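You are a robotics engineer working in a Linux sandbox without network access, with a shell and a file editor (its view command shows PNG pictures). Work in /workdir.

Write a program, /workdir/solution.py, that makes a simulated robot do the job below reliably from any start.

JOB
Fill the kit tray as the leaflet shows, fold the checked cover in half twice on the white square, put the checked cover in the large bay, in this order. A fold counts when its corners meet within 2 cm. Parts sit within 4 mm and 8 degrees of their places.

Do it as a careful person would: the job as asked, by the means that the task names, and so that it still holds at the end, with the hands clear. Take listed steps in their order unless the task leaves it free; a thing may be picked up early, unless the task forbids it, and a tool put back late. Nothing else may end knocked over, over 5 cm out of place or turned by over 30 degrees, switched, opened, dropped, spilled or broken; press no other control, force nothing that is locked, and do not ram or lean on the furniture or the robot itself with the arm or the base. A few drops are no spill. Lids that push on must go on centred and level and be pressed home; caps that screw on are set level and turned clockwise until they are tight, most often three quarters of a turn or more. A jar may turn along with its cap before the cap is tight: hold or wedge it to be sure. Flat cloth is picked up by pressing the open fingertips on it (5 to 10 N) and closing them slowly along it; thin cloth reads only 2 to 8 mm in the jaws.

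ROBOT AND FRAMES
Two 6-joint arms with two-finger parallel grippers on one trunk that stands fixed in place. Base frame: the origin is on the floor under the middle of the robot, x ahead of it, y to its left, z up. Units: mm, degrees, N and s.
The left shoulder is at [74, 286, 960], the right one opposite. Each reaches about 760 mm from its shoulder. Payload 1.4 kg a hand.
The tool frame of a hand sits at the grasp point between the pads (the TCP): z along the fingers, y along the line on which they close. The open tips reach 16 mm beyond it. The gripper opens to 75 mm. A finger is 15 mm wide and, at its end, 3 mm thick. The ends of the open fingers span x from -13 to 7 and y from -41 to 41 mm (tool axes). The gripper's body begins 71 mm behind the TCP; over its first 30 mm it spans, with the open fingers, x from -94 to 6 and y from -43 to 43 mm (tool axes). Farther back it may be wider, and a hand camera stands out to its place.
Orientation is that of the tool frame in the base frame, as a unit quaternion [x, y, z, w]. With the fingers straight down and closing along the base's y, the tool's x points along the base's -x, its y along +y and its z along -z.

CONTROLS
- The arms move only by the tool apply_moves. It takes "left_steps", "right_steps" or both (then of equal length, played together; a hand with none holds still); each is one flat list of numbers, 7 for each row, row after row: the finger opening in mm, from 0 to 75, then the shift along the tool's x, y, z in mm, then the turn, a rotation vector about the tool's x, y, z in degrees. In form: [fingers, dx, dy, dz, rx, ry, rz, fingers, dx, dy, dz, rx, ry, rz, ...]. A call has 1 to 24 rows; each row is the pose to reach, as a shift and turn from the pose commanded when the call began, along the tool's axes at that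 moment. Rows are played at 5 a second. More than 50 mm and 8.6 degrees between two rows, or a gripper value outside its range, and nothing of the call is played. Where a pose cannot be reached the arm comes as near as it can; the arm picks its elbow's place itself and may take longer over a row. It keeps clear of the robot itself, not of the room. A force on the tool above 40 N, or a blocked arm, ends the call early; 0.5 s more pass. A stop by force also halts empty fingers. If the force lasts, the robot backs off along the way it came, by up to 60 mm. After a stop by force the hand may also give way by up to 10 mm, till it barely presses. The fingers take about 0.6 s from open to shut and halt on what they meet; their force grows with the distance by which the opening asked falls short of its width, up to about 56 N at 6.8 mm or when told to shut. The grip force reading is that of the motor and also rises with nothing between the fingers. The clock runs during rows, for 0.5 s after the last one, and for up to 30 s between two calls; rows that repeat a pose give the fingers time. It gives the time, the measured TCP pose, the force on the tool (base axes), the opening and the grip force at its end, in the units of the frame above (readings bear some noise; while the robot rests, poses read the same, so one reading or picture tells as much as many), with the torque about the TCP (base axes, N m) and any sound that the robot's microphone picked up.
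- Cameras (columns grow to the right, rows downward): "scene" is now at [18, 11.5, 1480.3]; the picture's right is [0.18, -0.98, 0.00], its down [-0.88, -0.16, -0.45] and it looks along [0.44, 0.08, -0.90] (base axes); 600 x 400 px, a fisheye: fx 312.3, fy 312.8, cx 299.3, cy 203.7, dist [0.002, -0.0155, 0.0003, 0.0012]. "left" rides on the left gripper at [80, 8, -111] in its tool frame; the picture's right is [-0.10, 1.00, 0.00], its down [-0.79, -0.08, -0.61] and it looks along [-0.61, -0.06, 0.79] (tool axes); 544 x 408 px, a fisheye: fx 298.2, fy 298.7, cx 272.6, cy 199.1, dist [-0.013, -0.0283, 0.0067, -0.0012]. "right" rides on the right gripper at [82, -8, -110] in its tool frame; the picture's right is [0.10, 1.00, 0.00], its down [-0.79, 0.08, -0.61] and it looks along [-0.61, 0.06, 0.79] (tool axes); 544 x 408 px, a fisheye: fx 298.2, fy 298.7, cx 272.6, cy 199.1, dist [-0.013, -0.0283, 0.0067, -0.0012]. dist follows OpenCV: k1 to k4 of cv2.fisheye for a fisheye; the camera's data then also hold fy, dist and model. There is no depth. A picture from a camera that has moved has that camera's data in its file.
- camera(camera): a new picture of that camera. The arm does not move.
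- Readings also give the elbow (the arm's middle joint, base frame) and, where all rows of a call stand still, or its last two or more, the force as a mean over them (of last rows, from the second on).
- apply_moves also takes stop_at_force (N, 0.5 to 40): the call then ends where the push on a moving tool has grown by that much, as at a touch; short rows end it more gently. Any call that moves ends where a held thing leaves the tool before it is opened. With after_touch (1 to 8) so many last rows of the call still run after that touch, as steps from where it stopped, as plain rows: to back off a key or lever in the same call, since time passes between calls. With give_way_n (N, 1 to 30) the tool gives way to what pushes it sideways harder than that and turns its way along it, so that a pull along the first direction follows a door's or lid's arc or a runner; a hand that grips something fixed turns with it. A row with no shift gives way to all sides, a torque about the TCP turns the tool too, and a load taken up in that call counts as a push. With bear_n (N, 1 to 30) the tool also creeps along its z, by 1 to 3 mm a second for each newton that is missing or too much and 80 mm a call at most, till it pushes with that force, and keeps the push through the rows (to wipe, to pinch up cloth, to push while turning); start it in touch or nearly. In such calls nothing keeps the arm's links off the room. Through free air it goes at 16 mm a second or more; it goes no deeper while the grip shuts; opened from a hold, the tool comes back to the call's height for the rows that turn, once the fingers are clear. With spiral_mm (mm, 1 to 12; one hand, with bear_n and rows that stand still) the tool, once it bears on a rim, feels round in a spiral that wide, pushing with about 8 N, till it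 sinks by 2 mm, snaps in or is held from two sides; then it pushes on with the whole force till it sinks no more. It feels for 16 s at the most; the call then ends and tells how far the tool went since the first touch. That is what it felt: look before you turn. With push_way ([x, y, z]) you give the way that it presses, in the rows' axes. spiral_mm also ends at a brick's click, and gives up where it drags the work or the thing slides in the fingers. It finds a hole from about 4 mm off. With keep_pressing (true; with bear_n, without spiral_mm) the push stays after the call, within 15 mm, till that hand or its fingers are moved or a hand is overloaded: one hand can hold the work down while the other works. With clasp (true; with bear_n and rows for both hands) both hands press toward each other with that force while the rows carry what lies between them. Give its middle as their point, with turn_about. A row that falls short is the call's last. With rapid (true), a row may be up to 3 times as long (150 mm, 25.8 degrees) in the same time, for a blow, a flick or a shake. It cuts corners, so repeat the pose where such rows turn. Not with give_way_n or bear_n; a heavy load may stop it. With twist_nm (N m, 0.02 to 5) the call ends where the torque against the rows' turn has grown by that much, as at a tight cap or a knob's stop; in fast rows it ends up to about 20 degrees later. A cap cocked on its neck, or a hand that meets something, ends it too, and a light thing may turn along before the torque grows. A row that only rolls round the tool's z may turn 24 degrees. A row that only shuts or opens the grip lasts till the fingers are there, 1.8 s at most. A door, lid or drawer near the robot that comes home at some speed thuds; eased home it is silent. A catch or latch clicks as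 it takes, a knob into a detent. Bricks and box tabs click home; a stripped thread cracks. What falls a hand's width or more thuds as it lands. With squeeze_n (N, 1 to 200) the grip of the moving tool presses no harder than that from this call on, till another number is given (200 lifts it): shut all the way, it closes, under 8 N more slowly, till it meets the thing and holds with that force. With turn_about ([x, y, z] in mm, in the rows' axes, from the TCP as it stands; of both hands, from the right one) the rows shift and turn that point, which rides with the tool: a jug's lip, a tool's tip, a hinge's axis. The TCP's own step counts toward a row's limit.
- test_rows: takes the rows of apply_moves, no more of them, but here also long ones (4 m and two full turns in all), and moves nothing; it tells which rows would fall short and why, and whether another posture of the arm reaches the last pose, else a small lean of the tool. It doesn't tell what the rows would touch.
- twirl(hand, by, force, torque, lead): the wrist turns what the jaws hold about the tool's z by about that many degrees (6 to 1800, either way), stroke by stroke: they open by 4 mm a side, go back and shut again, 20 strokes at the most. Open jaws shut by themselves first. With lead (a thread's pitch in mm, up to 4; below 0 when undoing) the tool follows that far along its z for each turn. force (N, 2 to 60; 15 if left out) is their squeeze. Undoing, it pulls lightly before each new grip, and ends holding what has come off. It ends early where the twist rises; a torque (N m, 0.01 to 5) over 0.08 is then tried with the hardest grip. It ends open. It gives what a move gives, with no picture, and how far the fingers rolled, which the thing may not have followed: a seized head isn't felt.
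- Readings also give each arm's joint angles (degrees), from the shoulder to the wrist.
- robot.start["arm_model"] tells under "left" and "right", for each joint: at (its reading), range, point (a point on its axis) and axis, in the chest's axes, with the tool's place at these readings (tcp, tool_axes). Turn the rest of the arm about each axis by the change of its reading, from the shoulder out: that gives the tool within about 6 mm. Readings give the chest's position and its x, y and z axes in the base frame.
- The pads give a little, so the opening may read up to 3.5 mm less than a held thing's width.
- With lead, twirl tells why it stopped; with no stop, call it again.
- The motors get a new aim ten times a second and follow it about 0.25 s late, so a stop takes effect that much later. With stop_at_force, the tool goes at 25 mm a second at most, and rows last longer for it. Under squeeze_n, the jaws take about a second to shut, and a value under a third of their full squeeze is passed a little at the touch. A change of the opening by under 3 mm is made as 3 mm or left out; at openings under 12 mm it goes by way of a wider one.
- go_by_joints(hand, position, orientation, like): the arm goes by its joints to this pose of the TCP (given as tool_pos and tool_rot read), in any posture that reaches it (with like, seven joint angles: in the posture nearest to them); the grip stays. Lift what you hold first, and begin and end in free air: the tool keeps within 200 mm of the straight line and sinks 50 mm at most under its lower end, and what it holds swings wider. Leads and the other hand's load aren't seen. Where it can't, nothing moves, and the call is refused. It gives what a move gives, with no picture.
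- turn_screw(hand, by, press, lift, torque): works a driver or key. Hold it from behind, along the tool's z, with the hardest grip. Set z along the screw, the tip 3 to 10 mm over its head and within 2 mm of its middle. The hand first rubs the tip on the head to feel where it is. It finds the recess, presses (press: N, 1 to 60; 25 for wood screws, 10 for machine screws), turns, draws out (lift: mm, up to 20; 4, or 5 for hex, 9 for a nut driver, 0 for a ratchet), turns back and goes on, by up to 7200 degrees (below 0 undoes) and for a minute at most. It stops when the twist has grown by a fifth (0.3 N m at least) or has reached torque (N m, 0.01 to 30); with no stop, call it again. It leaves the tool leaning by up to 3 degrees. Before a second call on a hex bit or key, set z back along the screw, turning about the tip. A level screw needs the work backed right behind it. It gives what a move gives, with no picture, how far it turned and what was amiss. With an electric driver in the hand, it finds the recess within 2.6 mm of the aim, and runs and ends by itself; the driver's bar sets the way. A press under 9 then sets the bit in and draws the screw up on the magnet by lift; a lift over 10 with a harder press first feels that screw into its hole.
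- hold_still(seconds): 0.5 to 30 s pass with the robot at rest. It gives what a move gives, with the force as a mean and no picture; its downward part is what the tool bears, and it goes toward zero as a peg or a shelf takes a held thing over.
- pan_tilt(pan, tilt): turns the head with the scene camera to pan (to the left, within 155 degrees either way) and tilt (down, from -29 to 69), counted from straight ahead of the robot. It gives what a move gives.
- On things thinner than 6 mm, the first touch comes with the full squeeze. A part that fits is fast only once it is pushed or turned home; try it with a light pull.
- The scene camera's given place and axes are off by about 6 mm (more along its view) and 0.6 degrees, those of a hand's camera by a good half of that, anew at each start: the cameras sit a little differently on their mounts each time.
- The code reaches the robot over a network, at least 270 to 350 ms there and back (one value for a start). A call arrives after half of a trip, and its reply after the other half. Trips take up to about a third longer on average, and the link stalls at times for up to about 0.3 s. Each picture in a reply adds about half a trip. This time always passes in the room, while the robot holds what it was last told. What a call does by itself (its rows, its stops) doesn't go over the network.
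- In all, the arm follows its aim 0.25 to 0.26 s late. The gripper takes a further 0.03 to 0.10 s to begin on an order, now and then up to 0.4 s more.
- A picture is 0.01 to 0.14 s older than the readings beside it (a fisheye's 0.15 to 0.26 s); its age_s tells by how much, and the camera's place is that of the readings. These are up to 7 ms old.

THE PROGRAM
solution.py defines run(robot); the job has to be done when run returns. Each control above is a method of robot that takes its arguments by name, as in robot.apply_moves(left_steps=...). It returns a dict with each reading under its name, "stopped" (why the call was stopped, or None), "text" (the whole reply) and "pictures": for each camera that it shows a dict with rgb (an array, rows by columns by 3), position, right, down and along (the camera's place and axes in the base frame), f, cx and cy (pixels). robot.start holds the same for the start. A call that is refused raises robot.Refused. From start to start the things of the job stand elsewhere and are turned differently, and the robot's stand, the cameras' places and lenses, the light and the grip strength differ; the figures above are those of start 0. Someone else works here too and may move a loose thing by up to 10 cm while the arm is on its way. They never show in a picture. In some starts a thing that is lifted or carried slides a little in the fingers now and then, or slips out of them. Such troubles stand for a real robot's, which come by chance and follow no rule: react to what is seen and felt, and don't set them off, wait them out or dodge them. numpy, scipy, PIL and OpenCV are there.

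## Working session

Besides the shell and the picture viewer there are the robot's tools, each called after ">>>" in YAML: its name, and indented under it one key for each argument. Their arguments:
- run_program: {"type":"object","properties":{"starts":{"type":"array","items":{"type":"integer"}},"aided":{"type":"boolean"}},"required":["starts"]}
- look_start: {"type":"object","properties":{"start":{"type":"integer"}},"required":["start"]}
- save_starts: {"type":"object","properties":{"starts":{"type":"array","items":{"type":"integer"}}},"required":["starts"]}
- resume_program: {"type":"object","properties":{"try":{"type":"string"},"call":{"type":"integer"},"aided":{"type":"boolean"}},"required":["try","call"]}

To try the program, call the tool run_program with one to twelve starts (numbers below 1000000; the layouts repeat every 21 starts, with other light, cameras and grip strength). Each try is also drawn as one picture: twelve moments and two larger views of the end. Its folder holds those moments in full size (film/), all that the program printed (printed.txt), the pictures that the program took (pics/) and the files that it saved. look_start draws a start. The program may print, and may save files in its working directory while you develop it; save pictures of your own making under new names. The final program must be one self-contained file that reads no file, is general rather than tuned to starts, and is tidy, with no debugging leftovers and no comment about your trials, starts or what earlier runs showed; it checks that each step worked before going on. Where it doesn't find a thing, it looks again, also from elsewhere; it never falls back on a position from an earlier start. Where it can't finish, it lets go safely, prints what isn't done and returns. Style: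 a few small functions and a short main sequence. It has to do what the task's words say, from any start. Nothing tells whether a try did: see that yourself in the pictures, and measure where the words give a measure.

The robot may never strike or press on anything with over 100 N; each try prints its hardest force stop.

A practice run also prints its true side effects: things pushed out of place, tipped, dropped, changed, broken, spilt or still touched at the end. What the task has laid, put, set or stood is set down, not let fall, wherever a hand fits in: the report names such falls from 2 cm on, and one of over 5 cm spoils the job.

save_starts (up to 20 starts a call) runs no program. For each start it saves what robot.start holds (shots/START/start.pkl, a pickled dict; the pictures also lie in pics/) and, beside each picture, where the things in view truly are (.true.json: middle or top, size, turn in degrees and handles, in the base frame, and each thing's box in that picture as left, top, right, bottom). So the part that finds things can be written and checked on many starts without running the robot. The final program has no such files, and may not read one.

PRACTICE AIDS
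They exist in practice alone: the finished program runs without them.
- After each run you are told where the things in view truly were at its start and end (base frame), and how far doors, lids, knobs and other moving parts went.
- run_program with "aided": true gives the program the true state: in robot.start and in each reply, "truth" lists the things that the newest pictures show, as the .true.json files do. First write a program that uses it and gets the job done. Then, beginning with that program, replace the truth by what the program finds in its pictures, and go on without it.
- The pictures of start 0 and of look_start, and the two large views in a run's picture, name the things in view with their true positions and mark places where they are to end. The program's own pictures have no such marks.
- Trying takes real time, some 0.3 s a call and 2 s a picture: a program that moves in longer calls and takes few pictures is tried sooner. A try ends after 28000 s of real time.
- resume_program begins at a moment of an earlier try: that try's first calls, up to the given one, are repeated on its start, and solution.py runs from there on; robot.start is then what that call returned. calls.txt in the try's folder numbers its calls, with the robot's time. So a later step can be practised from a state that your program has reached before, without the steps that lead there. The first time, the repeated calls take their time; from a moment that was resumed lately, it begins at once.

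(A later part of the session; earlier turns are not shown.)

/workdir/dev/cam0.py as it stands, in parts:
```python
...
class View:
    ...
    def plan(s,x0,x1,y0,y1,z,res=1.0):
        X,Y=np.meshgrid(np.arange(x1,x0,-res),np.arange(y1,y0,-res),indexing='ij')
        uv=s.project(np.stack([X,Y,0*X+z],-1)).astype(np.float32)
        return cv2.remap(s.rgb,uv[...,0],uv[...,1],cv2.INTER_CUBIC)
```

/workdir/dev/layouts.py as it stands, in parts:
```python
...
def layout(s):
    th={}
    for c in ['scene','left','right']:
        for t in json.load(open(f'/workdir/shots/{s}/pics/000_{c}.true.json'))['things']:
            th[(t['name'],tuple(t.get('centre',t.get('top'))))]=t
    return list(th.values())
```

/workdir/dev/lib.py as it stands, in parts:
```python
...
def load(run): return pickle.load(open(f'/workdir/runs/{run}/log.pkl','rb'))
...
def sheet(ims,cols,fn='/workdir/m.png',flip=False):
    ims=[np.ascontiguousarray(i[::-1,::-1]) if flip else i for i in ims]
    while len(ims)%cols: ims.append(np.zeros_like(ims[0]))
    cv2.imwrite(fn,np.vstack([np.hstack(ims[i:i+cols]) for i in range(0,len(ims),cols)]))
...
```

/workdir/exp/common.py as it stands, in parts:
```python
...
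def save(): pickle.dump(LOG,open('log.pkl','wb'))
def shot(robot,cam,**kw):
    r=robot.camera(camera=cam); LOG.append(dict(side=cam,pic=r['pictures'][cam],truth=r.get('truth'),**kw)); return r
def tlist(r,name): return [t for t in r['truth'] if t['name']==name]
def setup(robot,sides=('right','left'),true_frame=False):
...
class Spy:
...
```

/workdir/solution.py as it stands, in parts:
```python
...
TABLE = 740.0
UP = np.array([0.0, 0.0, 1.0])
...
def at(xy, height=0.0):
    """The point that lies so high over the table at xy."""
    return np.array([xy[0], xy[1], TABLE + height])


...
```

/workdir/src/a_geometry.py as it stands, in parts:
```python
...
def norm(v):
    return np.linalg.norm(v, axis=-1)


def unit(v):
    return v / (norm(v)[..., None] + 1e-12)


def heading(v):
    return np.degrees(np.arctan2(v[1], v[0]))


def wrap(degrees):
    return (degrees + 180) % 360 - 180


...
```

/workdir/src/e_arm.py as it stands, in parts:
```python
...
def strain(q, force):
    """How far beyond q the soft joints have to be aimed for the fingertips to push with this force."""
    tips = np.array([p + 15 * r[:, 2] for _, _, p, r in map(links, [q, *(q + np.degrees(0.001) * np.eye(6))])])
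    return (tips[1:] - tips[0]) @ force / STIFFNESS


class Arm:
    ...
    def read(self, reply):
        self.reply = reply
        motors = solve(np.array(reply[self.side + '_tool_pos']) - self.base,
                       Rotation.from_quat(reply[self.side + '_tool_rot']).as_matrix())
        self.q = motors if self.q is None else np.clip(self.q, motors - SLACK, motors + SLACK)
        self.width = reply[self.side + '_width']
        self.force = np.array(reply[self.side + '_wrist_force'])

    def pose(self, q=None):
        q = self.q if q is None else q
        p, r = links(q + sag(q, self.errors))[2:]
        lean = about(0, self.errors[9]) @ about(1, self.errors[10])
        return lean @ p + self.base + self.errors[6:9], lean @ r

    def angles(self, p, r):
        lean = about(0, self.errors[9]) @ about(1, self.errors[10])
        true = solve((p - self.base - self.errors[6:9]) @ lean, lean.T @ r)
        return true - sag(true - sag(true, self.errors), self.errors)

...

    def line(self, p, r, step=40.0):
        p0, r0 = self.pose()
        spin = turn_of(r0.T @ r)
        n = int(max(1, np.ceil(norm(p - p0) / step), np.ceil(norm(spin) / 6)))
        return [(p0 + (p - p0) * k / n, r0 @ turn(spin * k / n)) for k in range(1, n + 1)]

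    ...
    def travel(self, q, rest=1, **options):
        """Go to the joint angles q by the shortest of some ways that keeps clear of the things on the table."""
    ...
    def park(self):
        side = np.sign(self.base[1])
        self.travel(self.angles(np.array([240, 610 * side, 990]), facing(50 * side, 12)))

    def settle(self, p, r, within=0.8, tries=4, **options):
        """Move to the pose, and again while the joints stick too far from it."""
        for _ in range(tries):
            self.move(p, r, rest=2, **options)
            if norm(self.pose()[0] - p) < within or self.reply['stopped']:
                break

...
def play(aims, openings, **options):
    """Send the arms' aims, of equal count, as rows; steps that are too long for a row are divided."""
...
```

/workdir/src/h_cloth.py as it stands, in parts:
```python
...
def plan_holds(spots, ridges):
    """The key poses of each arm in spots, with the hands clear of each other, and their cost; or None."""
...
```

```bash
cd /workdir; cat src/f_calibrate.py src/h_cloth.py exp/common.py exp/clothlib.py exp/cloth2.py dev/lib.py dev/show.py dev/build.sh
```

```text
# ---------------------------------------------------------------- calibration

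def lookouts(arm, tray, count=9):
    """Joint angles, as unlike as can be, from which the hand's camera sees the tray from a safe height."""
    dice = np.random.default_rng(0)
    options = []
    for _ in range(1500):
        r = facing(dice.uniform(-120, 120), dice.uniform(-10, 35)) @ about(0, dice.uniform(-12, 12))
        camera = placed(np.array([0, 50, 20]), tray) - r @ [-0.45, 0, 0.89] * dice.uniform(200, 380)
        p = camera - r @ arm.mount[0]
        farthest = tray[0] + (200 if p[1] < tray[1] - 80 else 110)
        if 875 < p[2] < 1050 and 270 < p[0] < farthest and camera[0] > 220 and camera[2] > 905:
            options.append(arm.angles(p, r))
    options = np.array([q for q in options if in_range(q, 12)])
    scaled = options * [2.5, 1, 1, 0.7, 0.7, 0.4]
    chosen = [norm(scaled - scaled.mean(0)).argmin()]
    while len(chosen) < count:
        chosen.append(norm(scaled[:, None] - scaled[chosen]).min(1).argmax())
    route = [chosen.pop(0)]
    while chosen:
        route.append(chosen.pop(norm(options[chosen] - options[route[-1]]).argmin()))
    return options[route]


def fit_errors(arm, sights, tray):
    """Set the arm's errors so that its camera sees the tray where it did. Gives the misses, in mm."""
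    def misses(errors):
        arm.errors = errors
        rows = []
        for q, (p, r) in sights:
            camera, axes = arm.camera_pose(q)
            rows.append([*camera + axes @ p - at(tray), *5 * turn_of(axes @ r @ about(2, -tray[2]))])
        return np.array(rows)
    fit = least_squares(lambda e: np.concatenate([misses(e).ravel() / 0.7, (e - USUAL_ERRORS) / ERROR_SPREAD]),
                        arm.errors, loss='soft_l1', x_scale=ERROR_SPREAD, ftol=1e-4)
    return norm(misses(fit.x))


def unhidden(view):
    usable = ~grow(dark(view), 3)
    usable[:3] = usable[-3:] = usable[:, :3] = usable[:, -3:] = False
    return usable


def calibrate(arm, tray):
    """Learn the arm's errors and its camera's mount from several looks at the tray. True if they agree."""
    sights, shots = [], []
    for q in lookouts(arm, tray):
        arm.travel(q, rest=3)
        view = arm.look()
        shots.append(view.rgb)
        p, r, share, count = search_tray(view, view.own(at(tray)), view.r.T @ about(2, tray[2]), unhidden(view))
        if share > 0.6 and count > 200:
            sights.append((arm.q, (p, r)))
            fit_errors(arm, sights, tray)
    view.light = blur(np.percentile(shots, 75, axis=0).max(2), 0.7)
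    mount, share = fit_mount(view, *arm.mount, 75.0)
    if len(sights) < 6 or share < 0.6:
        return False
    arm.mount = mount, arm.mount[1]
    return np.sort(fit_errors(arm, sights, tray))[-2] < 3.5


# ---------------------------------------------------------------- handling the cover

def tip_pose(spot, r):
    """The tool's pose, turned by r, at which the lowest part of the shut fingertips is at spot."""
    tip = r @ [np.clip(-40 * r[2, 0], -7, 7), 0, 15.5]
    return spot - tip, r


def lean_out(arm, spot, r, way):
    """The pose at spot that leans from r toward the heading way no more than the joints need; None if none will do."""
    for lean in range(0, 53, 4):
        pose = tip_pose(spot, about(2, way) @ about(1, -lean) @ about(2, -way) @ r)
        if in_range(arm.angles(*pose), 4):
            return pose if arm.reaches(arm.angles(*pose)) and pose[1][2, 2] < -0.62 else None
    return None


def holds(arm, spots, ridges):
    """Ways to pinch up a ridge at the first spot and take it through the others: cost, poses and balls of each."""
    found = []
    for skew, tilt, flip in product(range(-48, 49, 12), (-15, 0, 15, 30, 40), (0, 180)):
        poses = []
        for spot, ridge in zip(spots, ridges):
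            yaw = ridge + flip + skew
            poses.append(lean_out(arm, spot, facing(yaw, tilt), heading(spot - arm.base) if poses else yaw))
            if poses[-1] is None:
                break
        else:
            qs = np.array([arm.angles(p + 8 * UP, r) for p, r in poses])
            if abs(np.diff(qs, axis=0)).max() < 120 and all(arm.room(q, 40.0) > 5 for q in qs):
                slant = np.degrees(np.arccos([-r[2, 2] for _, r in poses]))
                found.append(((skew / 15) ** 2 + (slant[0] / 20) ** 2 + (slant.max() / 30) ** 2, poses,
                              [arm.balls(q, true=true) for q in qs for true in (True, False)]))
    return found


def gap_between(a, b):
    return (cdist(a[:, :3], b[:, :3]) - a[:, 3:] - b[:, 3]).min()


def plan_holds(spots, ridges):
    """The key poses of each arm in spots, with the hands clear of each other, and their cost; or None."""
    options = product(*(holds(arm, spots[arm], ridges) for arm in spots))
    for option in sorted(options, key=lambda option: sum(hold[0] for hold in option)):
        costs, poses, balls = zip(*option)
        if len(spots) == 1 or all(gap_between(a, b) > 15 for a, b in zip(*balls)):
            return sum(costs), dict(zip(spots, poses))
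    return None


import pickle, time
np.set_printoptions(precision=1,suppress=True,linewidth=200)
LOG=[]
def save(): pickle.dump(LOG,open('log.pkl','wb'))
def shot(robot,cam,**kw):
    r=robot.camera(camera=cam); LOG.append(dict(side=cam,pic=r['pictures'][cam],truth=r.get('truth'),**kw)); return r
def tlist(r,name): return [t for t in r['truth'] if t['name']==name]
def setup(robot,sides=('right','left'),true_frame=False):
    bench=Bench(); arms={s:Arm(robot,s,bench) for s in ('left','right')}
    for A in arms.values(): A.reset_aim(); A.park()
    robot.pan_tilt(pan=0,tilt=60); robot.hold_still(seconds=1)
    r=shot(robot,'scene',what='first'); v=View(r['pictures']['scene'])
    tray,square,bench.leaflet=scan_table(v)
    x,bench.tray,bench.square=level_head(v,tray,square)
    T=np.array([*(np.array(tlist(r,'large bay')[0]['top'][:2])+[0,65]),0])
    print('tray',bench.tray-T,'square',bench.square[:2]-tlist(r,'white square')[0]['top'][:2],bench.square[2].round(1))
    if true_frame: bench.tray=T
    for s in sides:
        ok=calibrate(arms[s],bench.tray); arms[s].park(); print(s,ok,arms[s].errors)
    return bench,arms,r,T,x
class Spy:
    def __init__(s,robot): s.robot=robot; s.start=robot.start; s.Refused=robot.Refused; s.n=0
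    def __getattr__(s,name):
        f=getattr(s.robot,name)
        def call(**kw):
            import inspect
            s.n+=1; r=f(**kw); t=r.get('text','')
            if name!='test_rows' and ('reach' in t or r.get('stopped') or 'sound' in t):
                print('##',s.n,'>'.join(x.function for x in inspect.stack()[1:6][::-1]),(r.get('stopped') or '')[:90],[l[:170] for l in t.split('\n') if 'reach' in l or 'sound' in l])
            return r
        return call
def corners(robot,tag,quiet=False):
    r=shot(robot,'scene',what=tag); c=tlist(r,'checked cover')
    if not c: print(tag,'no cloth'); return None
    k=np.array(c[0]['own_corners'])
    if not quiet: print(tag,(k-[0,0,740]).round().astype(int).tolist(),c[0].get('top_z')-740,c[0].get('lies_open'))
    return k
def low(r,w): 
    b=hand_balls(float(w)); return -(b[b[:,2]>15,:3]@r.T)[:,2].min()
def together(paths,openings={},rest=1,**o):
    aims={A:A.aims([A.angles(*x) for x in P]) for A,P in paths.items()}
    R=play({A:a+a[-1:]*rest for A,a in aims.items()},openings,**o)
def tip_pose(xy,r,h=0):
    "tool pose whose lowest fingertip edge stands h over xy"
    tip=r@np.array([np.clip(-r[2,0]*40,-7,7),0,15.5]); return at(xy,h+low(r,0))-tip*[1,1,0],r
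def pinch(spots,w=40,force=7,n=10):
    P={A:tip_pose(xy,r) for A,(xy,r) in spots.items()}
    for A,(p,r) in P.items():
        A.travel(A.angles(p+UP*60,r),opening=w); A.move(p+UP*12,r,step=15); A.settle(p+UP*6,r,1.5,2)
    aims={}
    for A,(p,r) in P.items():
        path=[A.angles(p+UP*h,r) for h in (3,1,0)]; a=A.aims(path); s=strain(path[-1],-UP*force)
        aims[A]=a+[a[-1]+s*k for k in (.5,1,1)]
    play(aims,{})
    for A in P: print(A.side,'press',A.pose()[0]-P[A][0],A.force,end=' ')
    R=play({A:a[-1:]*(n+2) for A,a in aims.items()},{A:list(np.linspace(w,0,n+1)[1:]) for A in P})
    if 'short' in R['text']: print('SHORT')
    for A in P: print(' shut',A.width,A.pose()[0]-P[A][0],A.force,end=' ')
    print()
    return {A:A.pose() for A in P}
def blend(r0,r1,t): return r0@turn(turn_of(r0.T@r1)*t)
def best_rot(A,xy,yaw,offs=(0,)):
    for tilt in (0,10,20,25,30,35,40):
        for o in offs:
            r=facing(yaw+o,tilt); q=A.angles(*tip_pose(xy,r))
            if in_range(q,6): return r
    print('unreachable',A.side,xy,yaw); return r
def leaning(A,xy,h,yaw):
    way=heading(at(xy)-A.base)
    for lean in range(0,50,3):
        r=about(2,way)@about(1,-lean)@about(2,yaw-way)@DOWN; P=tip_pose(xy,r,h)
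        if in_range(A.angles(*P),6): break
    else: print('no lean',A.side,xy,h,yaw)
    return P
def carry(ways,**kw):
    "ways: arm -> rows (x, y, height, yaw)"
    together({A:[leaning(A,w[:2],w[2],w[3]) for w in W] for A,W in ways.items()},**kw)
def tip(A):
    p,r=A.pose(); t=p+15.5*r[:,2]; return np.array([t[0],t[1],t[2]-TABLE,heading(np.cross(r[:,1],UP))])
def lay(ends,u,length=150,tag='',robot=None):
    "hands hold the fold line; it ends at ends, with the cloth trailing toward -u"
    hands=list(ends)
    prof=[(-185,length+8),(-170,length-2),(-150,length-16),(-120,length-40),(-90,length-68),(-60,length-96),(-35,32),(-15,15),(-5,7),(0,5)]
    way=lambda A,x,h: np.array([*(ends[A][0]+u[:2]*x),h,ends[A][1]])
    start={A:tip(A) for A in hands}
    carry({A:[start[A]+[0,0,h,0] for h in np.linspace(0,length+18,14)[1:]] for A in hands},rest=3)
    corners(robot,tag+'hang'); [shot(robot,A.side,what=tag+'hang') for A in hands]
    carry({A:np.linspace(tip(A),way(A,-195,length+18),9)[1:] for A in hands},rest=5)
    d,h=np.array(prof).T; D=np.arange(-185,1,9.25)
    carry({A:[way(A,x,np.interp(x,d,h)) for x in D] for A in hands},rest=2)
    corners(robot,tag+'laid'); [shot(robot,A.side,what=tag+'laid') for A in hands]
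    carry({A:[way(A,x,h) for x,h in [(0,5),(0,5),(0,6),(0,10),(0,25),(0,50),(0,90)]] for A in hands},openings={A:[6,12,20,24] for A in hands})
    corners(robot,tag+'left'); [shot(robot,A.side,what=tag+'left') for A in hands]
def run(robot):
    robot=Spy(robot)
    bench,arms,r,T,x=setup(robot,true_frame=True); L,R=arms['left'],arms['right']
    sq=np.array(tlist(r,'white square')[0]['top'])
    k=corners(robot,'start')
    ml,mr=(k[0]+k[3])/2,(k[1]+k[2])/2; v=unit(ml-mr); yaw=heading(v)
    pl,pr=(ml-v*12)[:2],(mr+v*12)[:2]
    spots={L:(pl,best_rot(L,pl,yaw)),R:(pr,best_rot(R,pr,yaw))}
    pinch(spots); [shot(robot,A.side,what='pinch') for A in (L,R)]
    gap=norm(pl-pr); X=max(sq[0]-160,270)
    ends={L:(np.array([X,sq[1]+gap/2]),90),R:(np.array([X,sq[1]-gap/2]),90)}
    lay(ends,np.array([-1.,0,0]),robot=robot,tag='1')
    R.park(); L.park(); k=corners(robot,'folded'); print('miss',norm(k[0]-k[3]),norm(k[1]-k[2]))
    a,b=(k[0]+k[3])/2,(k[1]+k[2])/2; v=unit(a-b); u=np.cross(v,UP); c=((a+b)/2-u*72)[:2]
    pinch({L:(c,best_rot(L,c,heading(u)))}); shot(robot,'left',what='pinch2')
    e=np.array([max(c[0],360),sq[1]-100])
    lay({L:(e,0)},np.array([0,-1.,0]),robot=robot,tag='2')
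    L.park(); k=corners(robot,'folded2'); print('miss',norm(k[:,None]-k).max())
    save()
import glob,pickle,sys,time,json
for _f in sorted(glob.glob('/workdir/src/[a-y]_*.py')): exec(compile(open(_f).read(),_f,'exec'))
np.set_printoptions(precision=2,suppress=True,linewidth=200)
def load(run): return pickle.load(open(f'/workdir/runs/{run}/log.pkl','rb'))
def draw(view,pts,col=(0,255,0),im=None,k=2):
    if im is None: im=cv2.resize(view.rgb.astype(np.uint8)[...,::-1],None,fx=k,fy=k,interpolation=cv2.INTER_CUBIC)
    for u in np.reshape(pts,(-1,2)): cv2.circle(im,tuple(int(round(c)) for c in ((u+.5)*k-.5)*4),3,col,-1,cv2.LINE_AA,2)
    return im
def sheet(ims,cols,fn='/workdir/m.png',flip=False):
    ims=[np.ascontiguousarray(i[::-1,::-1]) if flip else i for i in ims]
    while len(ims)%cols: ims.append(np.zeros_like(ims[0]))
    cv2.imwrite(fn,np.vstack([np.hstack(ims[i:i+cols]) for i in range(0,len(ims),cols)]))
def picture(run,name):
    d=json.load(open(f'/workdir/runs/{run}/pics/{name}.json')); d['rgb']=cv2.imread(f'/workdir/runs/{run}/pics/{name}.png')[...,::-1].copy(); return d
class FakeRobot:
    def __init__(s): s.start=pickle.load(open('/workdir/shots/0/start.pkl','rb'))
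class FakePart:
    def __init__(s,xy,r,h): s.a=(*xy,*xy,r,h)
    def post(s): return s.a
def fake(s,filled=True):
    from layouts import layout
    Ly=layout(s); b=Bench(); rb=FakeRobot()
    b.square=np.array([*[t for t in Ly if t['name']=='white square'][0]['top'][:2],0.]); b.tray=b.square+[-60,-365,0]
    lf=[t for t in Ly if t['name']=='leaflet']; b.leaflet=np.array([*lf[0]['centre'][:2],lf[0]['yaw']+90]) if lf else b.square+[330,-90,0]
    if filled: b.parts={i:FakePart(b.tray[:2]+c,r,h) for i,(c,r,h) in enumerate([((64,128),17,61),((64,66),17,61),((0,66),11.5,63),((0,128),25,45),((-64,66),24,50),((-64,128),22,45)])}
    arms=[Arm(rb,x,b) for x in('left','right')]
    for A in arms: A.errors=A.errors*0
    return b,arms,np.array([t for t in Ly if t['name']=='checked cover'][0]['own_corners']),Ly
import sys; sys.path.insert(0,'/workdir/dev')
from lib import *
run=sys.argv[1]; want=sys.argv[2].split(',') if len(sys.argv)>2 else None; cols=int(sys.argv[3]) if len(sys.argv)>3 else 4
ims=[]
for rn in run.split(','):
  for l in load(rn):
    if 'pic' not in l: continue
    name=l['side'][0]+':'+str(l.get('what'))
    if want and not any(name==w or (w.endswith('*') and name.startswith(w[:-1])) for w in want): continue
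    rgb=l['pic']['rgb']
    if l['side']=='scene':
        v=View(l['pic']); c=[t for t in l['truth'] if t['name']=='checked cover'] if l.get('truth') else []
        u=v.project(np.array(c[0]['centre'] if c else [400,200,740.])).astype(int)
        im=cv2.copyMakeBorder(rgb,200,200,200,200,0)[u[1]+140:u[1]+260,u[0]+120:u[0]+280,::-1]
    else: im=rgb[::-1,::-1,::-1][48:,32:512]
    im=cv2.resize(np.ascontiguousarray(im),(400,300),interpolation=cv2.INTER_CUBIC); cv2.putText(im,name,(3,14),0,.5,(0,255,255),1); ims.append(im)
sheet(ims,cols)
#!/bin/bash
# usage: build.sh main.py
cd /workdir; cat src/[a-y]_*.py ${1:-src/z_main.py} > solution.py; python3 -m py_compile solution.py && wc -l solution.py
```

View /workdir/start0/pics/000_scene.png

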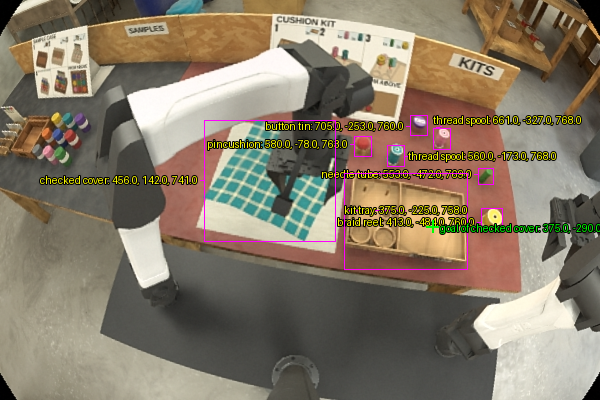

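```bash
cd /workdir; cat dev/t21.py dev/t22.py dev/layouts.py; cat runs/018_start1/printed.txt; python3 - <<'E'
import sys; sys.path.insert(0,'dev')
from layouts import layout
import json
for t in layout(1): print(json.dumps(t)[:600])
E
```

```text
import sys; sys.path.insert(0,'/workdir/dev')
from lib import *
def desc(res,ridge):
    if res is None: return 'NONE'
    return '%.1f '%res[0]+' '.join('%s(f%+d t%d>%d)'%(A.side[0],wrap(heading(np.cross(P[0][1][:,1],UP))-ridge),np.degrees(np.arcsin(-P[0][1][2,0])),np.degrees(np.arccos(max(r[2,2] for _,r in P)*-1))) for A,P in res[1].items())
for s in (0,1,2,3,4,11,13):
    b,(L,R),k,_=fake(s); sx,sy=b.square[:2]; t=time.time()
    ml,mr=(k[0]+k[3])/2,(k[1]+k[2])/2; v=unit(ml-mr); yaw=heading(v); X=max(sx-172,310); yc=sy-22
    sp={A:[at(p),at(p,165),at((X+185,yc+d),160),at((X+90,yc+d),82),at((X,yc+d),5)] for A,p,d in((L,ml-12*v,138),(R,mr+12*v,-138))}
    r1=plan_holds(sp,[yaw,yaw,90,90,90])
    sp={A:[at((x,yc)),at((x,yc),165),at((x,yc+25),160),at((x,yc-60),82),at((x,sy-168),5)] for A,x in((L,X+132),(R,X+10))}
    r2=plan_holds(sp,[0]*5)
    print(s,sx,sy,'|',desc(r1,yaw),'|',desc(r2,0),round(time.time()-t,1))
import sys; sys.path.insert(0,'/workdir/dev')
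from lib import *
B=hand_balls(75.)
def cloud(spot,r):
    p,r=tip_pose(spot,r); return np.column_stack([B[:,:3]@r.T+p,B[:,3]])
def gap(a,b): return (cdist(a[:,:3],b[:,:3])-a[:,3:]-b[:,3]).min()
for rt in (0,20,30,40):
 for rs in (0,20,35):
  print('near tilt',rt,'skew',rs,end=': ')
  a=cloud(at((0,0)),facing(rs,rt))
  for lt in (0,-15):
    print(' | far tilt',lt,[int(gap(a,cloud(at((122,0)),facing(ls,lt)))) for ls in (-90,-60,-40,-20,0,20)],end='')
  print()
import json,pickle,numpy as np
def layout(s):
    th={}
    for c in ['scene','left','right']:
        for t in json.load(open(f'/workdir/shots/{s}/pics/000_{c}.true.json'))['things']:
            th[(t['name'],tuple(t.get('centre',t.get('top'))))]=t
    return list(th.values())
tray [9. 8. 0.] square [8.3 4.8] -0.1
right True [ 0.6 -0.4  0.3  3.2 -1.6 -1.7 17.8 -1.1 -0.5  0.2 -0.3  0.5  0.6  0.7  0.6 -0.1 -0.3  0.1]
## 51 setup>park>travel>follow>play  ['left hand out of reach, approached as far as the arm can: row 2 (row 2: joint 4 at its end (1 is at the shoulder); short by 10.0 mm and 1.0 degrees)']
left True [  1.   -0.1  -1.1  -2.4  -2.6   1.4 -14.5   2.8   1.8  -0.   -0.1   0.7   0.6   0.5   0.7  -0.   -0.1  -0. ]
start [[303, 347, 1], [316, 45, 2], [620, 53, 1], [606, 355, 1]] 2.0 1.0
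left press [0.8 0.5 1. ] [-0.9  0.4  9.4] right press [-1.3  0.3 -1.7] [ 0.9 -0.2 10.8]  shut 1.9 [-0.4  0.2  0.5] [-1.8  1.1 10.1]  shut 1.9 [-1.9  0.2 -2.2] [ 1.4  1.4 12.1] 
1hang [[444, 357, 36], [448, 55, 33], [455, 48, 36], [449, 349, 38]] 184.0 0.13
1laid [[404, 344, 2], [411, 41, 1], [416, 35, 2], [407, 338, 3]] 25.0 0.52
1left [[405, 343, 2], [411, 40, 1], [416, 35, 2], [407, 338, 3]] 16.0 0.54
## 80 run>park>travel>follow>play  ['left hand out of reach, approached as far as the arm can: row 20 (row 20: joint 4 at its end (1 is at the shoulder); short by 15.0 mm and 2.0 degrees)']
folded [[405, 343, 2], [411, 40, 1], [416, 35, 2], [407, 338, 3]] 16.0 0.54
miss 5.477225575051661 7.14142842854285
left press [-1.   1.3  2.7] [-0.3  0.9 13.4] ## 88 _run_code><module>>run>pinch>play stopped in row 3 (left hand): the held thing left the tool; the commanded pose is now the  []
 shut 26.3 [-1.4  0.8  2.6] [0.  0.1 5.8] 
2hang [[334, 305, 2], [337, 79, 1], [381, 173, 13], [401, 179, 52]] 185.0 0.19
2laid [[299, 295, 1], [311, 151, 1], [411, 228, 1], [455, 192, 1]] 46.0 0.31
2left [[300, 297, 2], [311, 151, 1], [412, 230, 1], [457, 193, 1]] 47.0 0.32
## 100 run>park>travel>follow>play  ['left hand out of reach, approached as far as the arm can: row 21 (row 21: joint 4 at its end (1 is at the shoulder); short by 17.0 mm and 2.0 degrees)']
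folded2 [[300, 297, 2], [311, 151, 1], [412, 230, 1], [457, 193, 1]] 47.0 0.32
miss 188.3241885685426
{"name": "thread spool", "centre": [525.0, -154.0, 768.0], "size": [34.0, 34.0, 56.0], "yaw": -146.0, "tilt": 0, "foot_top_z": [740.0, 796.0], "box": [460, 225, 492, 263]}
{"name": "thread spool", "centre": [674.0, -300.0, 768.0], "size": [34.0, 34.0, 56.0], "yaw": -95.0, "tilt": 0, "foot_top_z": [740.0, 796.0]}
{"name": "braid reel", "centre": [589.0, -328.0, 760.0], "size": [50.0, 50.0, 40.0], "yaw": -99.0, "tilt": 0, "foot_top_z": [740.0, 780.0]}
{"name": "needle tube", "centre": [514.0, -433.0, 769.0], "size": [23.0, 23.0, 58.0], "yaw": -73.0, "tilt": 0, "foot_top_z": [740.0, 798.0], "box": [324, 224, 337, 262]}
{"name": "button tin", "centre": [587.0, -66.0, 760.0], "size": [44.0, 44.0, 40.0], "yaw": 68.0, "tilt": 0, "foot_top_z": [740.0, 780.0], "box": [476, 246, 503, 277]}
{"name": "pincushion", "centre": [568.0, -243.0, 763.0], "size": [48.0, 48.0, 45.0], "yaw": 92.0, "tilt": 0, "foot_top_z": [740.0, 785.0], "box": [413, 242, 444, 276]}
{"name": "checked cover", "centre": [466.0, 197.0, 741.0], "corners": [[606.0, 355.0, 741.0], [303.0, 347.0, 741.0], [316.0, 45.0, 742.0], [620.0, 53.0, 741.0]], "top_z": 742.0, "own_corners": [[303.0, 347.0, 741.0], [316.0, 45.0, 742.0], [620.0, 53.0, 741.0], [606.0, 355.0, 741.0]], "lies_open": 1.0, "box": [509, 137, 591, 263]}
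{"name": "white square", "top": [435.0, 190.0, 740.0], "size": [360.0, 360.0], "yaw": -90.0}
{"name": "large bay", "top": [375.0, -240.0, 745.0], "size": [186.0, 190.0], "yaw": -90.0}
{"name": "kit tray", "centre": [375.0, -175.0, 758.0], "size": [326.0, 200.0, 36.0], "yaw": -90.0, "tilt": 0, "foot_top_z": [740.0, 776.0], "box": [387, 73, 571, 227]}
```

```bash
cd /workdir; mkdir -p bak; cp -r src bak/src_1; python3 - <<'E'
s=open('src/h_cloth.py').read()
s+='''

def carry(poses, step, rest=2, openings=None):
    """Take the hands, in step with each other, in straight lines to their poses."""
    count = max(len(arm.line(*pose, step)) for arm, pose in poses.items())
    aims = {arm: arm.aims([arm.angles(*x) for x in arm.line(*pose, count=count)]) for arm, pose in poses.items()}
    return play({arm: rows + rows[-1:] * rest for arm, rows in aims.items()}, openings or {})


def pinch(poses, opening=40.0, force=7.0):
    """Press the open fingertips on the cloth and shut them slowly. True if every hand has cloth in it."""
    middle = np.mean([p for p, _ in poses.values()], 0)
    for arm, (p, r) in poses.items():
        arm.travel(arm.angles(p + 60 * UP + 15 * unit(p - middle), r), opening=opening)
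    carry({arm: (p + 12 * UP, r) for arm, (p, r) in poses.items()}, 15)
    aims = {}
    for arm, (p, r) in poses.items():
        arm.settle(p + 6 * UP, r, 1.5, 2)
        path = [arm.angles(p + height * UP, r) for height in (3, 1, 0)]
        rows = arm.aims(path)
        aims[arm] = rows + [rows[-1] + share * strain(path[-1], -force * UP) for share in (0.5, 1, 1)]
    play(aims, {})
    for _ in range(4):
        closing = {arm: np.maximum(0, min(arm.width, opening) - 4 * np.arange(1, 13)) for arm in aims}
        if not play({arm: rows[-1:] * 12 for arm, rows in aims.items()}, closing)['stopped']:
            break
    return all(arm.width > 0.8 for arm in poses)


def let_go(arms):
    """Open the fingers by and by and draw them up out of the cloth."""
    poses = {arm: arm.pose() for arm in arms}
    play({arm: arm.aims([arm.angles(p + height * UP, r) for height in (0, 0, 1, 5, 20, 45, 85, 85)])
          for arm, (p, r) in poses.items()}, {arm: [arm.width + gap for gap in (4, 10, 18, 22)] for arm in arms})


def laying(grip, end, way, length):
    """The spots by which cloth that hangs so long from grip is laid down, trailing it, to end."""
    top = (length + 18) * UP
    return [grip, grip + top, end - 1.27 * length * way + top, end - 0.64 * length * way + 0.52 * top, end + 5 * UP]
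'''
open('src/h_cloth.py','w').write(s)
s=open('src/e_arm.py').read()
s=s.replace('''    def line(self, p, r, step=40.0):''','''    def line(self, p, r, step=40.0, count=None):''')
s=s.replace("n = int(max(1, np.ceil(norm(p - p0) / step), np.ceil(norm(spin) / 6)))","n = count or int(max(1, np.ceil(norm(p - p0) / step), np.ceil(norm(spin) / 6)))")
open('src/e_arm.py','w').write(s)
E
cat > exp/clothlib.py <<'E'
def corners(robot,tag,quiet=False):
    r=shot(robot,'scene',what=tag); c=tlist(r,'checked cover')
    if not c: print(tag,'no cloth'); return None
    k=np.array(c[0]['own_corners'])
    if not quiet: print(tag,(k-[0,0,740]).round().astype(int).tolist(),c[0].get('top_z')-740,c[0].get('lies_open'))
    return k
def desc(res,ridge):
    if res is None: return 'NONE'
    return '%.1f '%res[0]+' '.join('%s(f%+d t%d>%d)'%(A.side[0],wrap(heading(np.cross(P[0][1][:,1],UP))-ridge),np.degrees(np.arcsin(-P[0][1][2,0])),np.degrees(np.arccos(max(r[2,2] for _,r in P)*-1))) for A,P in res[1].items())
def do_lay(robot,plan,tag,**kw):
    hands=list(plan); key=lambda i:{A:plan[A][i] for A in hands}
    ok=pinch(key(0),**kw); print(tag,'pinch',ok,[(A.width,(A.pose()[0]-plan[A][0][0]).round(1).tolist()) for A in hands])
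    [shot(robot,A.side,what=tag+'pinch') for A in hands]
    carry(key(1),13,rest=3); corners(robot,tag+'hang'); [shot(robot,A.side,what=tag+'hang') for A in hands]
    carry(key(2),25,rest=5); carry(key(3),12,rest=0); carry(key(4),12)
    corners(robot,tag+'laid',True); [shot(robot,A.side,what=tag+'laid') for A in hands]
    let_go(hands); [shot(robot,A.side,what=tag+'left') for A in hands]
    for A in hands[::-1]: A.park()
    return corners(robot,tag+'done')
E
cat > exp/cloth3.py <<'E'
def run(robot):
  try:
    robot=Spy(robot)
    bench,arms,r,T,x=setup(robot,true_frame=True); L,R=arms['left'],arms['right']
    sx,sy=tlist(r,'white square')[0]['top'][:2]
    k=corners(robot,'start'); k[:,2]=TABLE
    ml,mr=(k[0]+k[3])/2,(k[1]+k[2])/2; v=unit(ml-mr); yaw=heading(v); X=max(sx-172,310); yc=sy-22
    gap=norm(ml-mr)/2-12
    res=plan_holds({A:laying(p,at((X,yc+d)),np.array([-1.,0,0]),150) for A,p,d in((L,ml-12*v,gap),(R,mr+12*v,-gap))},[yaw,yaw,90,90,90]); print(desc(res,yaw))
    k=do_lay(robot,res[1],'1'); print('miss',norm(k[0]-k[3]),norm(k[1]-k[2])); k[:,2]=TABLE
    a,b=(k[0]+k[3])/2,(k[1]+k[2])/2; v=unit(a-b); u=np.cross(v,UP); far=(a+b)/2; near=far-u*(far[0]-X)
    gl,gr=far-12*u,near+12*u; gap=norm(gl-gr)
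    res=plan_holds({A:laying(p,at((x,sy-168)),np.array([0,-1.,0]),150) for A,p,x in((L,gl,X+12+gap),(R,gr,X+12))},[heading(u)]*2+[0]*3); print(desc(res,heading(u)))
    k=do_lay(robot,res[1],'2'); print('miss',norm(k[:,None]-k).max())
  finally: save()
E
cat exp/common.py exp/clothlib.py exp/cloth3.py > /tmp/m.py; dev/build.sh /tmp/m.py; python3 dev/t21.py
```

```text
879 solution.py
0 435.0 140.0 | 0.2 l(f+0 t0>0) r(f+0 t0>11) | 19.2 l(f+48 t0>0) r(f+36 t29>29) 4.9
1 435.0 190.0 | 1.1 l(f+0 t0>0) r(f+0 t16>19) | 19.2 l(f+48 t0>0) r(f+36 t29>29) 4.6
2 385.0 290.0 | 2.3 l(f+0 t0>0) r(f+0 t18>36) | 23.0 l(f+48 t-14>14) r(f+36 t38>48) 4.6
3 385.0 240.0 | 7.0 l(f+0 t0>0) r(f-12 t42>41) | 19.8 l(f+48 t0>0) r(f+36 t29>37) 4.0
4 485.0 290.0 | NONE | 23.0 l(f+48 t-14>14) r(f+36 t38>48) 3.9
11 335.0 240.0 | 1.4 l(f+0 t0>0) r(f+0 t14>28) | NONE 4.0
13 385.0 140.0 | 0.4 l(f+0 t0>0) r(f+0 t8>15) | 19.2 l(f+48 t0>0) r(f+36 t29>29) 5.2
```

>>> run_program:
  starts: [1,0]
  aided: true

```text
start 1: the program ran to its end; ended at 273 s after 112 calls; force stops 1, the hardest at 40 N; side effects: none; picture: runs/019_start1/film.png
truly, at the start (base frame, mm): thread spool middle [525.0, -154.0, 768.0], turned -146.0 degrees; thread spool middle [674.0, -300.0, 768.0], turned -95.0 degrees; braid reel middle [589.0, -328.0, 760.0], turned -99.0 degrees; needle tube middle [514.0, -433.0, 769.0], turned -73.0 degrees; button tin middle [587.0, -66.0, 760.0], turned 68.0 degrees; pincushion middle [568.0, -243.0, 763.0], turned 92.0 degrees; checked cover middle [466.0, 197.0, 741.0], its own corners [[303.0, 347.0, 741.0], [316.0, 45.0, 742.0], [620.0, 53.0, 741.0], [606.0, 355.0, 741.0]], 100% lying open; white square top [435.0, 190.0, 740.0], turned -90.0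 degrees; large bay top [375.0, -240.0, 745.0], turned -90.0 degrees; kit tray middle [375.0, -175.0, 758.0], turned -90.0 degrees
truly, at the end (base frame, mm): thread spool middle [525.0, -154.0, 768.0], turned -146.0 degrees; thread spool middle [674.0, -300.0, 768.0], turned -95.0 degrees; braid reel middle [589.0, -328.0, 760.0], turned -99.0 degrees; needle tube middle [514.0, -433.0, 769.0], turned -73.0 degrees; button tin middle [587.0, -66.0, 760.0], turned 68.0 degrees; pincushion middle [568.0, -243.0, 763.0], turned 92.0 degrees; checked cover middle [373.0, 165.0, 742.0], its own corners [[408.0, 332.0, 742.0], [475.0, 47.0, 741.0], [478.0, 42.0, 742.0], [410.0, 326.0, 743.0]], 52% lying open; white square top [435.0, 190.0, 740.0], turned -90.0 degrees; large bay top [376.0, -244.0, 745.0], turned -90.0 degrees; fabric roll middle [380.0, 955.0, 775.0], turned -90.0 degrees
tray [ 9.1  8.  -0.1] square [8.4 5. ] -0.1
right True [ 0.7 -0.4  0.3  3.2 -1.7 -1.8 17.8 -1.  -0.1  0.2 -0.2  0.5  0.6  0.6  0.6 -0.1 -0.4  0.1]
left True [  0.8  -0.   -0.9  -2.6  -2.6   1.5 -13.3   3.7   1.8  -0.1  -0.2   0.7   0.6   0.5   0.6   0.   -0.   -0.1]
start [[303, 347, 1], [316, 45, 2], [620, 53, 1], [606, 355, 1]] 2.0 1.0
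0.8 l(f+0 t0>4) r(f+0 t12>19)
1 pinch True [(2.2, [-0.4, -0.4, 0.6]), (2.2, [-1.0, -2.6, -3.0])]
1hang [[462, 357, 33], [461, 55, 31], [465, 48, 32], [467, 350, 35]] 181.0 0.1
1done [[441, 323, 2], [452, 21, 1], [453, 15, 2], [442, 316, 3]] 16.0 0.53
miss 7.14142842854285 6.164414002968976
19.5 l(f+48 t0>0) r(f+36 t29>33)
## 90 <module>>run>do_lay>pinch>play stopped in row 6 (right hand): the force on the tool passed its limit at 40 N (the reading []
2 pinch False [(0.0, [-28.5, 41.8, 2.0]), (0.0, [48.3, -37.8, -2.1])]
## 94 <module>>run>do_lay>carry>play  ['right hand out of reach, approached as far as the arm can: row 15 (row 15: the arm would meet the other arm; short by 11.0 mm and 0.0 degrees)']
2hang [[408, 332, 2], [475, 47, 1], [478, 42, 2], [410, 326, 3]] 15.0 0.52
## 99 <module>>run>do_lay>carry>play  ['left hand out of reach, approached as far as the arm can: row 2 (row 2: the arm would meet the other arm; short by 10.0 mm and 2.0 degrees)']
2done [[408, 332, 2], [475, 47, 1], [478, 42, 2], [410, 326, 3]] 15.0 0.52
miss 298.328677803526

start 0: the program ran to its end; ended at 272 s after 113 calls; force stops 0; side effects: none; picture: runs/019_start0/film.png
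truly, at the start (base frame, mm): thread spool middle [560.0, -173.0, 768.0], turned -54.0 degrees; thread spool middle [661.0, -327.0, 768.0], turned 97.0 degrees; braid reel middle [413.0, -484.0, 760.0], turned 20.0 degrees; needle tube middle [553.0, -472.0, 769.0], turned 164.0 degrees; button tin middle [705.0, -253.0, 760.0], turned 84.0 degrees; pincushion middle [580.0, -78.0, 763.0], turned 54.0 degrees; checked cover middle [456.0, 142.0, 741.0], its own corners [[339.0, 331.0, 741.0], [270.0, 37.0, 742.0], [564.0, -39.0, 741.0], [633.0, 256.0, 741.0]], 100% lying open; white square top [435.0, 140.0, 740.0], turned -90.0 degrees; large bay top [375.0, -290.0, 745.0], turned -90.0 degrees; kit tray middle [375.0, -225.0, 758.0], turned -90.0 degrees
truly, at the end (base frame, mm): thread spool middle [560.0, -173.0, 768.0], turned -54.0 degrees; thread spool middle [661.0, -327.0, 768.0], turned 97.0 degrees; braid reel middle [413.0, -484.0, 760.0], turned 20.0 degrees; needle tube middle [553.0, -472.0, 769.0], turned 164.0 degrees; button tin middle [705.0, -253.0, 760.0], turned 84.0 degrees; pincushion middle [580.0, -78.0, 763.0], turned 54.0 degrees; checked cover middle [378.0, 118.0, 742.0], its own corners [[404.0, 289.0, 742.0], [484.0, 2.0, 741.0], [488.0, -2.0, 742.0], [407.0, 283.0, 743.0]], 52% lying open; white square top [435.0, 140.0, 740.0], turned -90.0 degrees; large bay top [378.0, -298.0, 745.0], turned -90.0 degrees; fabric roll middle [380.0, 905.0, 775.0], turned -90.0 degrees; fabric roll middle [455.0, 905.0, 775.0], turned -90.0 degrees
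tray [7.4 4.8 0.1] square [5.7 1.8] -0.0
right True [-0.1 -0.   0.6  2.7 -0.7 -1.  16.9  1.8 -0.1  0.1 -0.6  0.5  0.6  0.7  0.6  0.1 -0.3  0.1]
left True [ 0.9 -0.  -0.2 -0.3 -1.7 -4.2 -2.  -3.2  1.8 -0.1 -0.5  0.7  0.6  0.5  0.6 -0.3  0.1  0.1]
start [[339, 331, 1], [270, 37, 2], [564, -39, 1], [633, 256, 1]] 2.0 1.0
0.2 l(f+0 t0>0) r(f+0 t0>11)
1 pinch True [(2.2, [1.2, 0.2, 0.6]), (2.7, [-1.0, -0.2, -1.0])]
1hang [[494, 298, 31], [410, 8, 31], [412, 3, 27], [494, 293, 35]] 180.0 0.11
1done [[449, 272, 2], [452, -29, 1], [454, -35, 2], [451, 266, 3]] 15.0 0.54
miss 6.4031242374328485 6.4031242374328485
19.2 l(f+48 t0>0) r(f+36 t29>29)
2 pinch False [(0.0, [-31.7, 47.8, 2.0]), (0.0, [45.6, -39.6, 0.2])]
## 94 <module>>run>do_lay>carry>play  ['right hand out of reach, approached as far as the arm can: row 16 (row 16: the arm would meet the other arm; short by 5.0 mm and 0.0 degrees)']
2hang [[404, 289, 2], [484, 2, 1], [488, -2, 2], [407, 283, 3]] 15.0 0.52
## 105 <module>>run>do_lay>let_go>play  ['left hand out of reach, approached as far as the arm can: row 9 (row 9: joint 4 at its end (1 is at the shoulder); short by 9.0 mm and 0.0 degrees)']
2done [[404, 289, 2], [484, 2, 1], [488, -2, 2], [407, 283, 3]] 15.0 0.52
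miss 302.8811648155098
```

```bash
cd /workdir; python3 dev/show.py 019_start0 's:1done,l:2pinch,r:2pinch,s:2hang' 4; sed -n 80,96p runs/019_start0/calls.txt | cut -c1-260
```

```text
80 197.2 s apply_moves
81 197.6 s camera
82 205.3 s apply_moves
83 211.1 s apply_moves
84 213.7 s apply_moves
85 216.8 s apply_moves
86 218.8 s apply_moves
87 220.8 s apply_moves
88 222.9 s apply_moves
89 225.0 s apply_moves
90 227.1 s apply_moves
91 230.8 s apply_moves
92 231.2 s camera
93 231.7 s camera
94 236.0 s apply_moves
95 237.2 s go_by_joints
96 237.6 s camera
```

View /workdir/m.png

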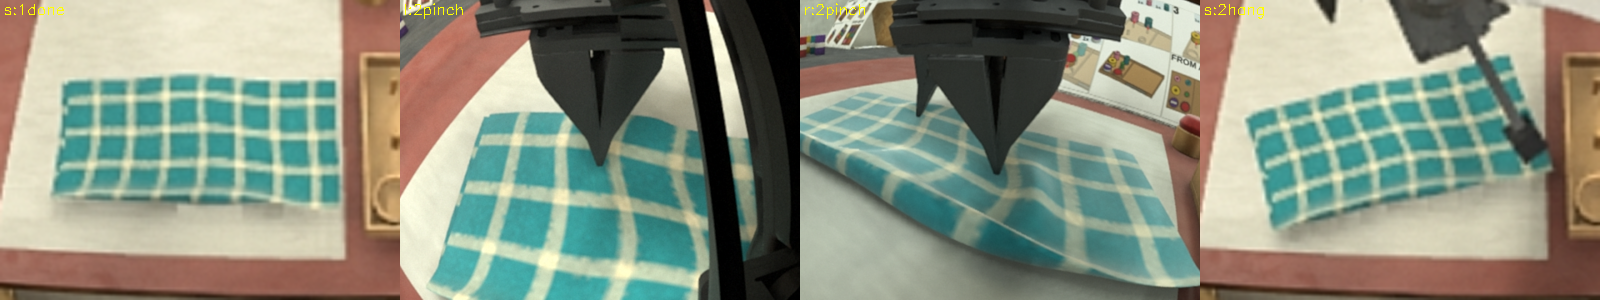

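View /workdir/runs/019_start0/film.png

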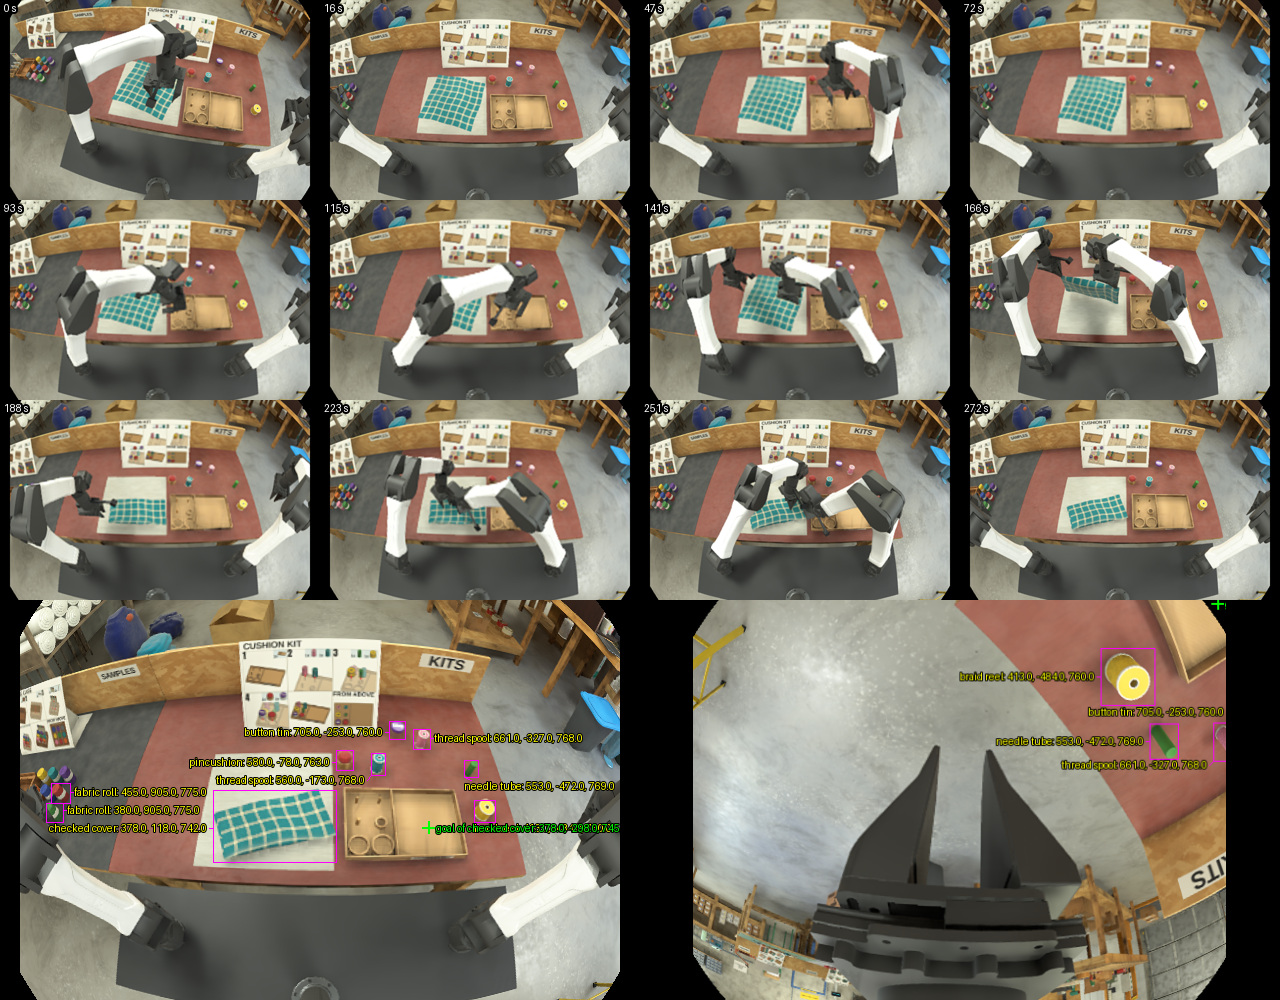

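```bash
cd /workdir; ls runs/019_start0/film runs/019_start0/pics | head -60; python3 - <<'E'
import sys; sys.path.insert(0,'/workdir/dev')
from lib import *
ims=[l['pic']['rgb'][::-1,::-1,::-1] for l in load('019_start0') if l.get('what')=='2pinch']
f=sorted(glob.glob('runs/019_start0/film/*'))
im=cv2.imread(f[9]); print(im.shape)
ims.append(cv2.resize(im[60:264,150:422],(544,408),interpolation=cv2.INTER_CUBIC))
sheet(ims,3)
E
```

```text
runs/019_start0/film:
00_0s.png
01_16s.png
02_47s.png
03_72s.png
04_93s.png
05_115s.png
06_141s.png
07_166s.png
08_188s.png
09_223s.png
10_251s.png
11_272s.png

runs/019_start0/pics:
000_left.json
000_left.png
000_right.json
000_right.png
000_scene.json
000_scene.png
010_scene.json
010_scene.png
013_right.json
013_right.png
015_right.json
015_right.png
018_right.json
018_right.png
020_right.json
020_right.png
023_right.json
023_right.png
027_right.json
027_right.png
030_right.json
030_right.png
032_right.json
032_right.png
035_right.json
035_right.png
042_left.json
042_left.png
045_left.json
045_left.png
047_left.json
047_left.png
050_left.json
050_left.png
052_left.json
052_left.png
055_left.json
055_left.png
057_left.json
057_left.png
060_left.json
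060_left.png
063_left.json
063_left.png
067_scene.json
(400, 640, 3)
```

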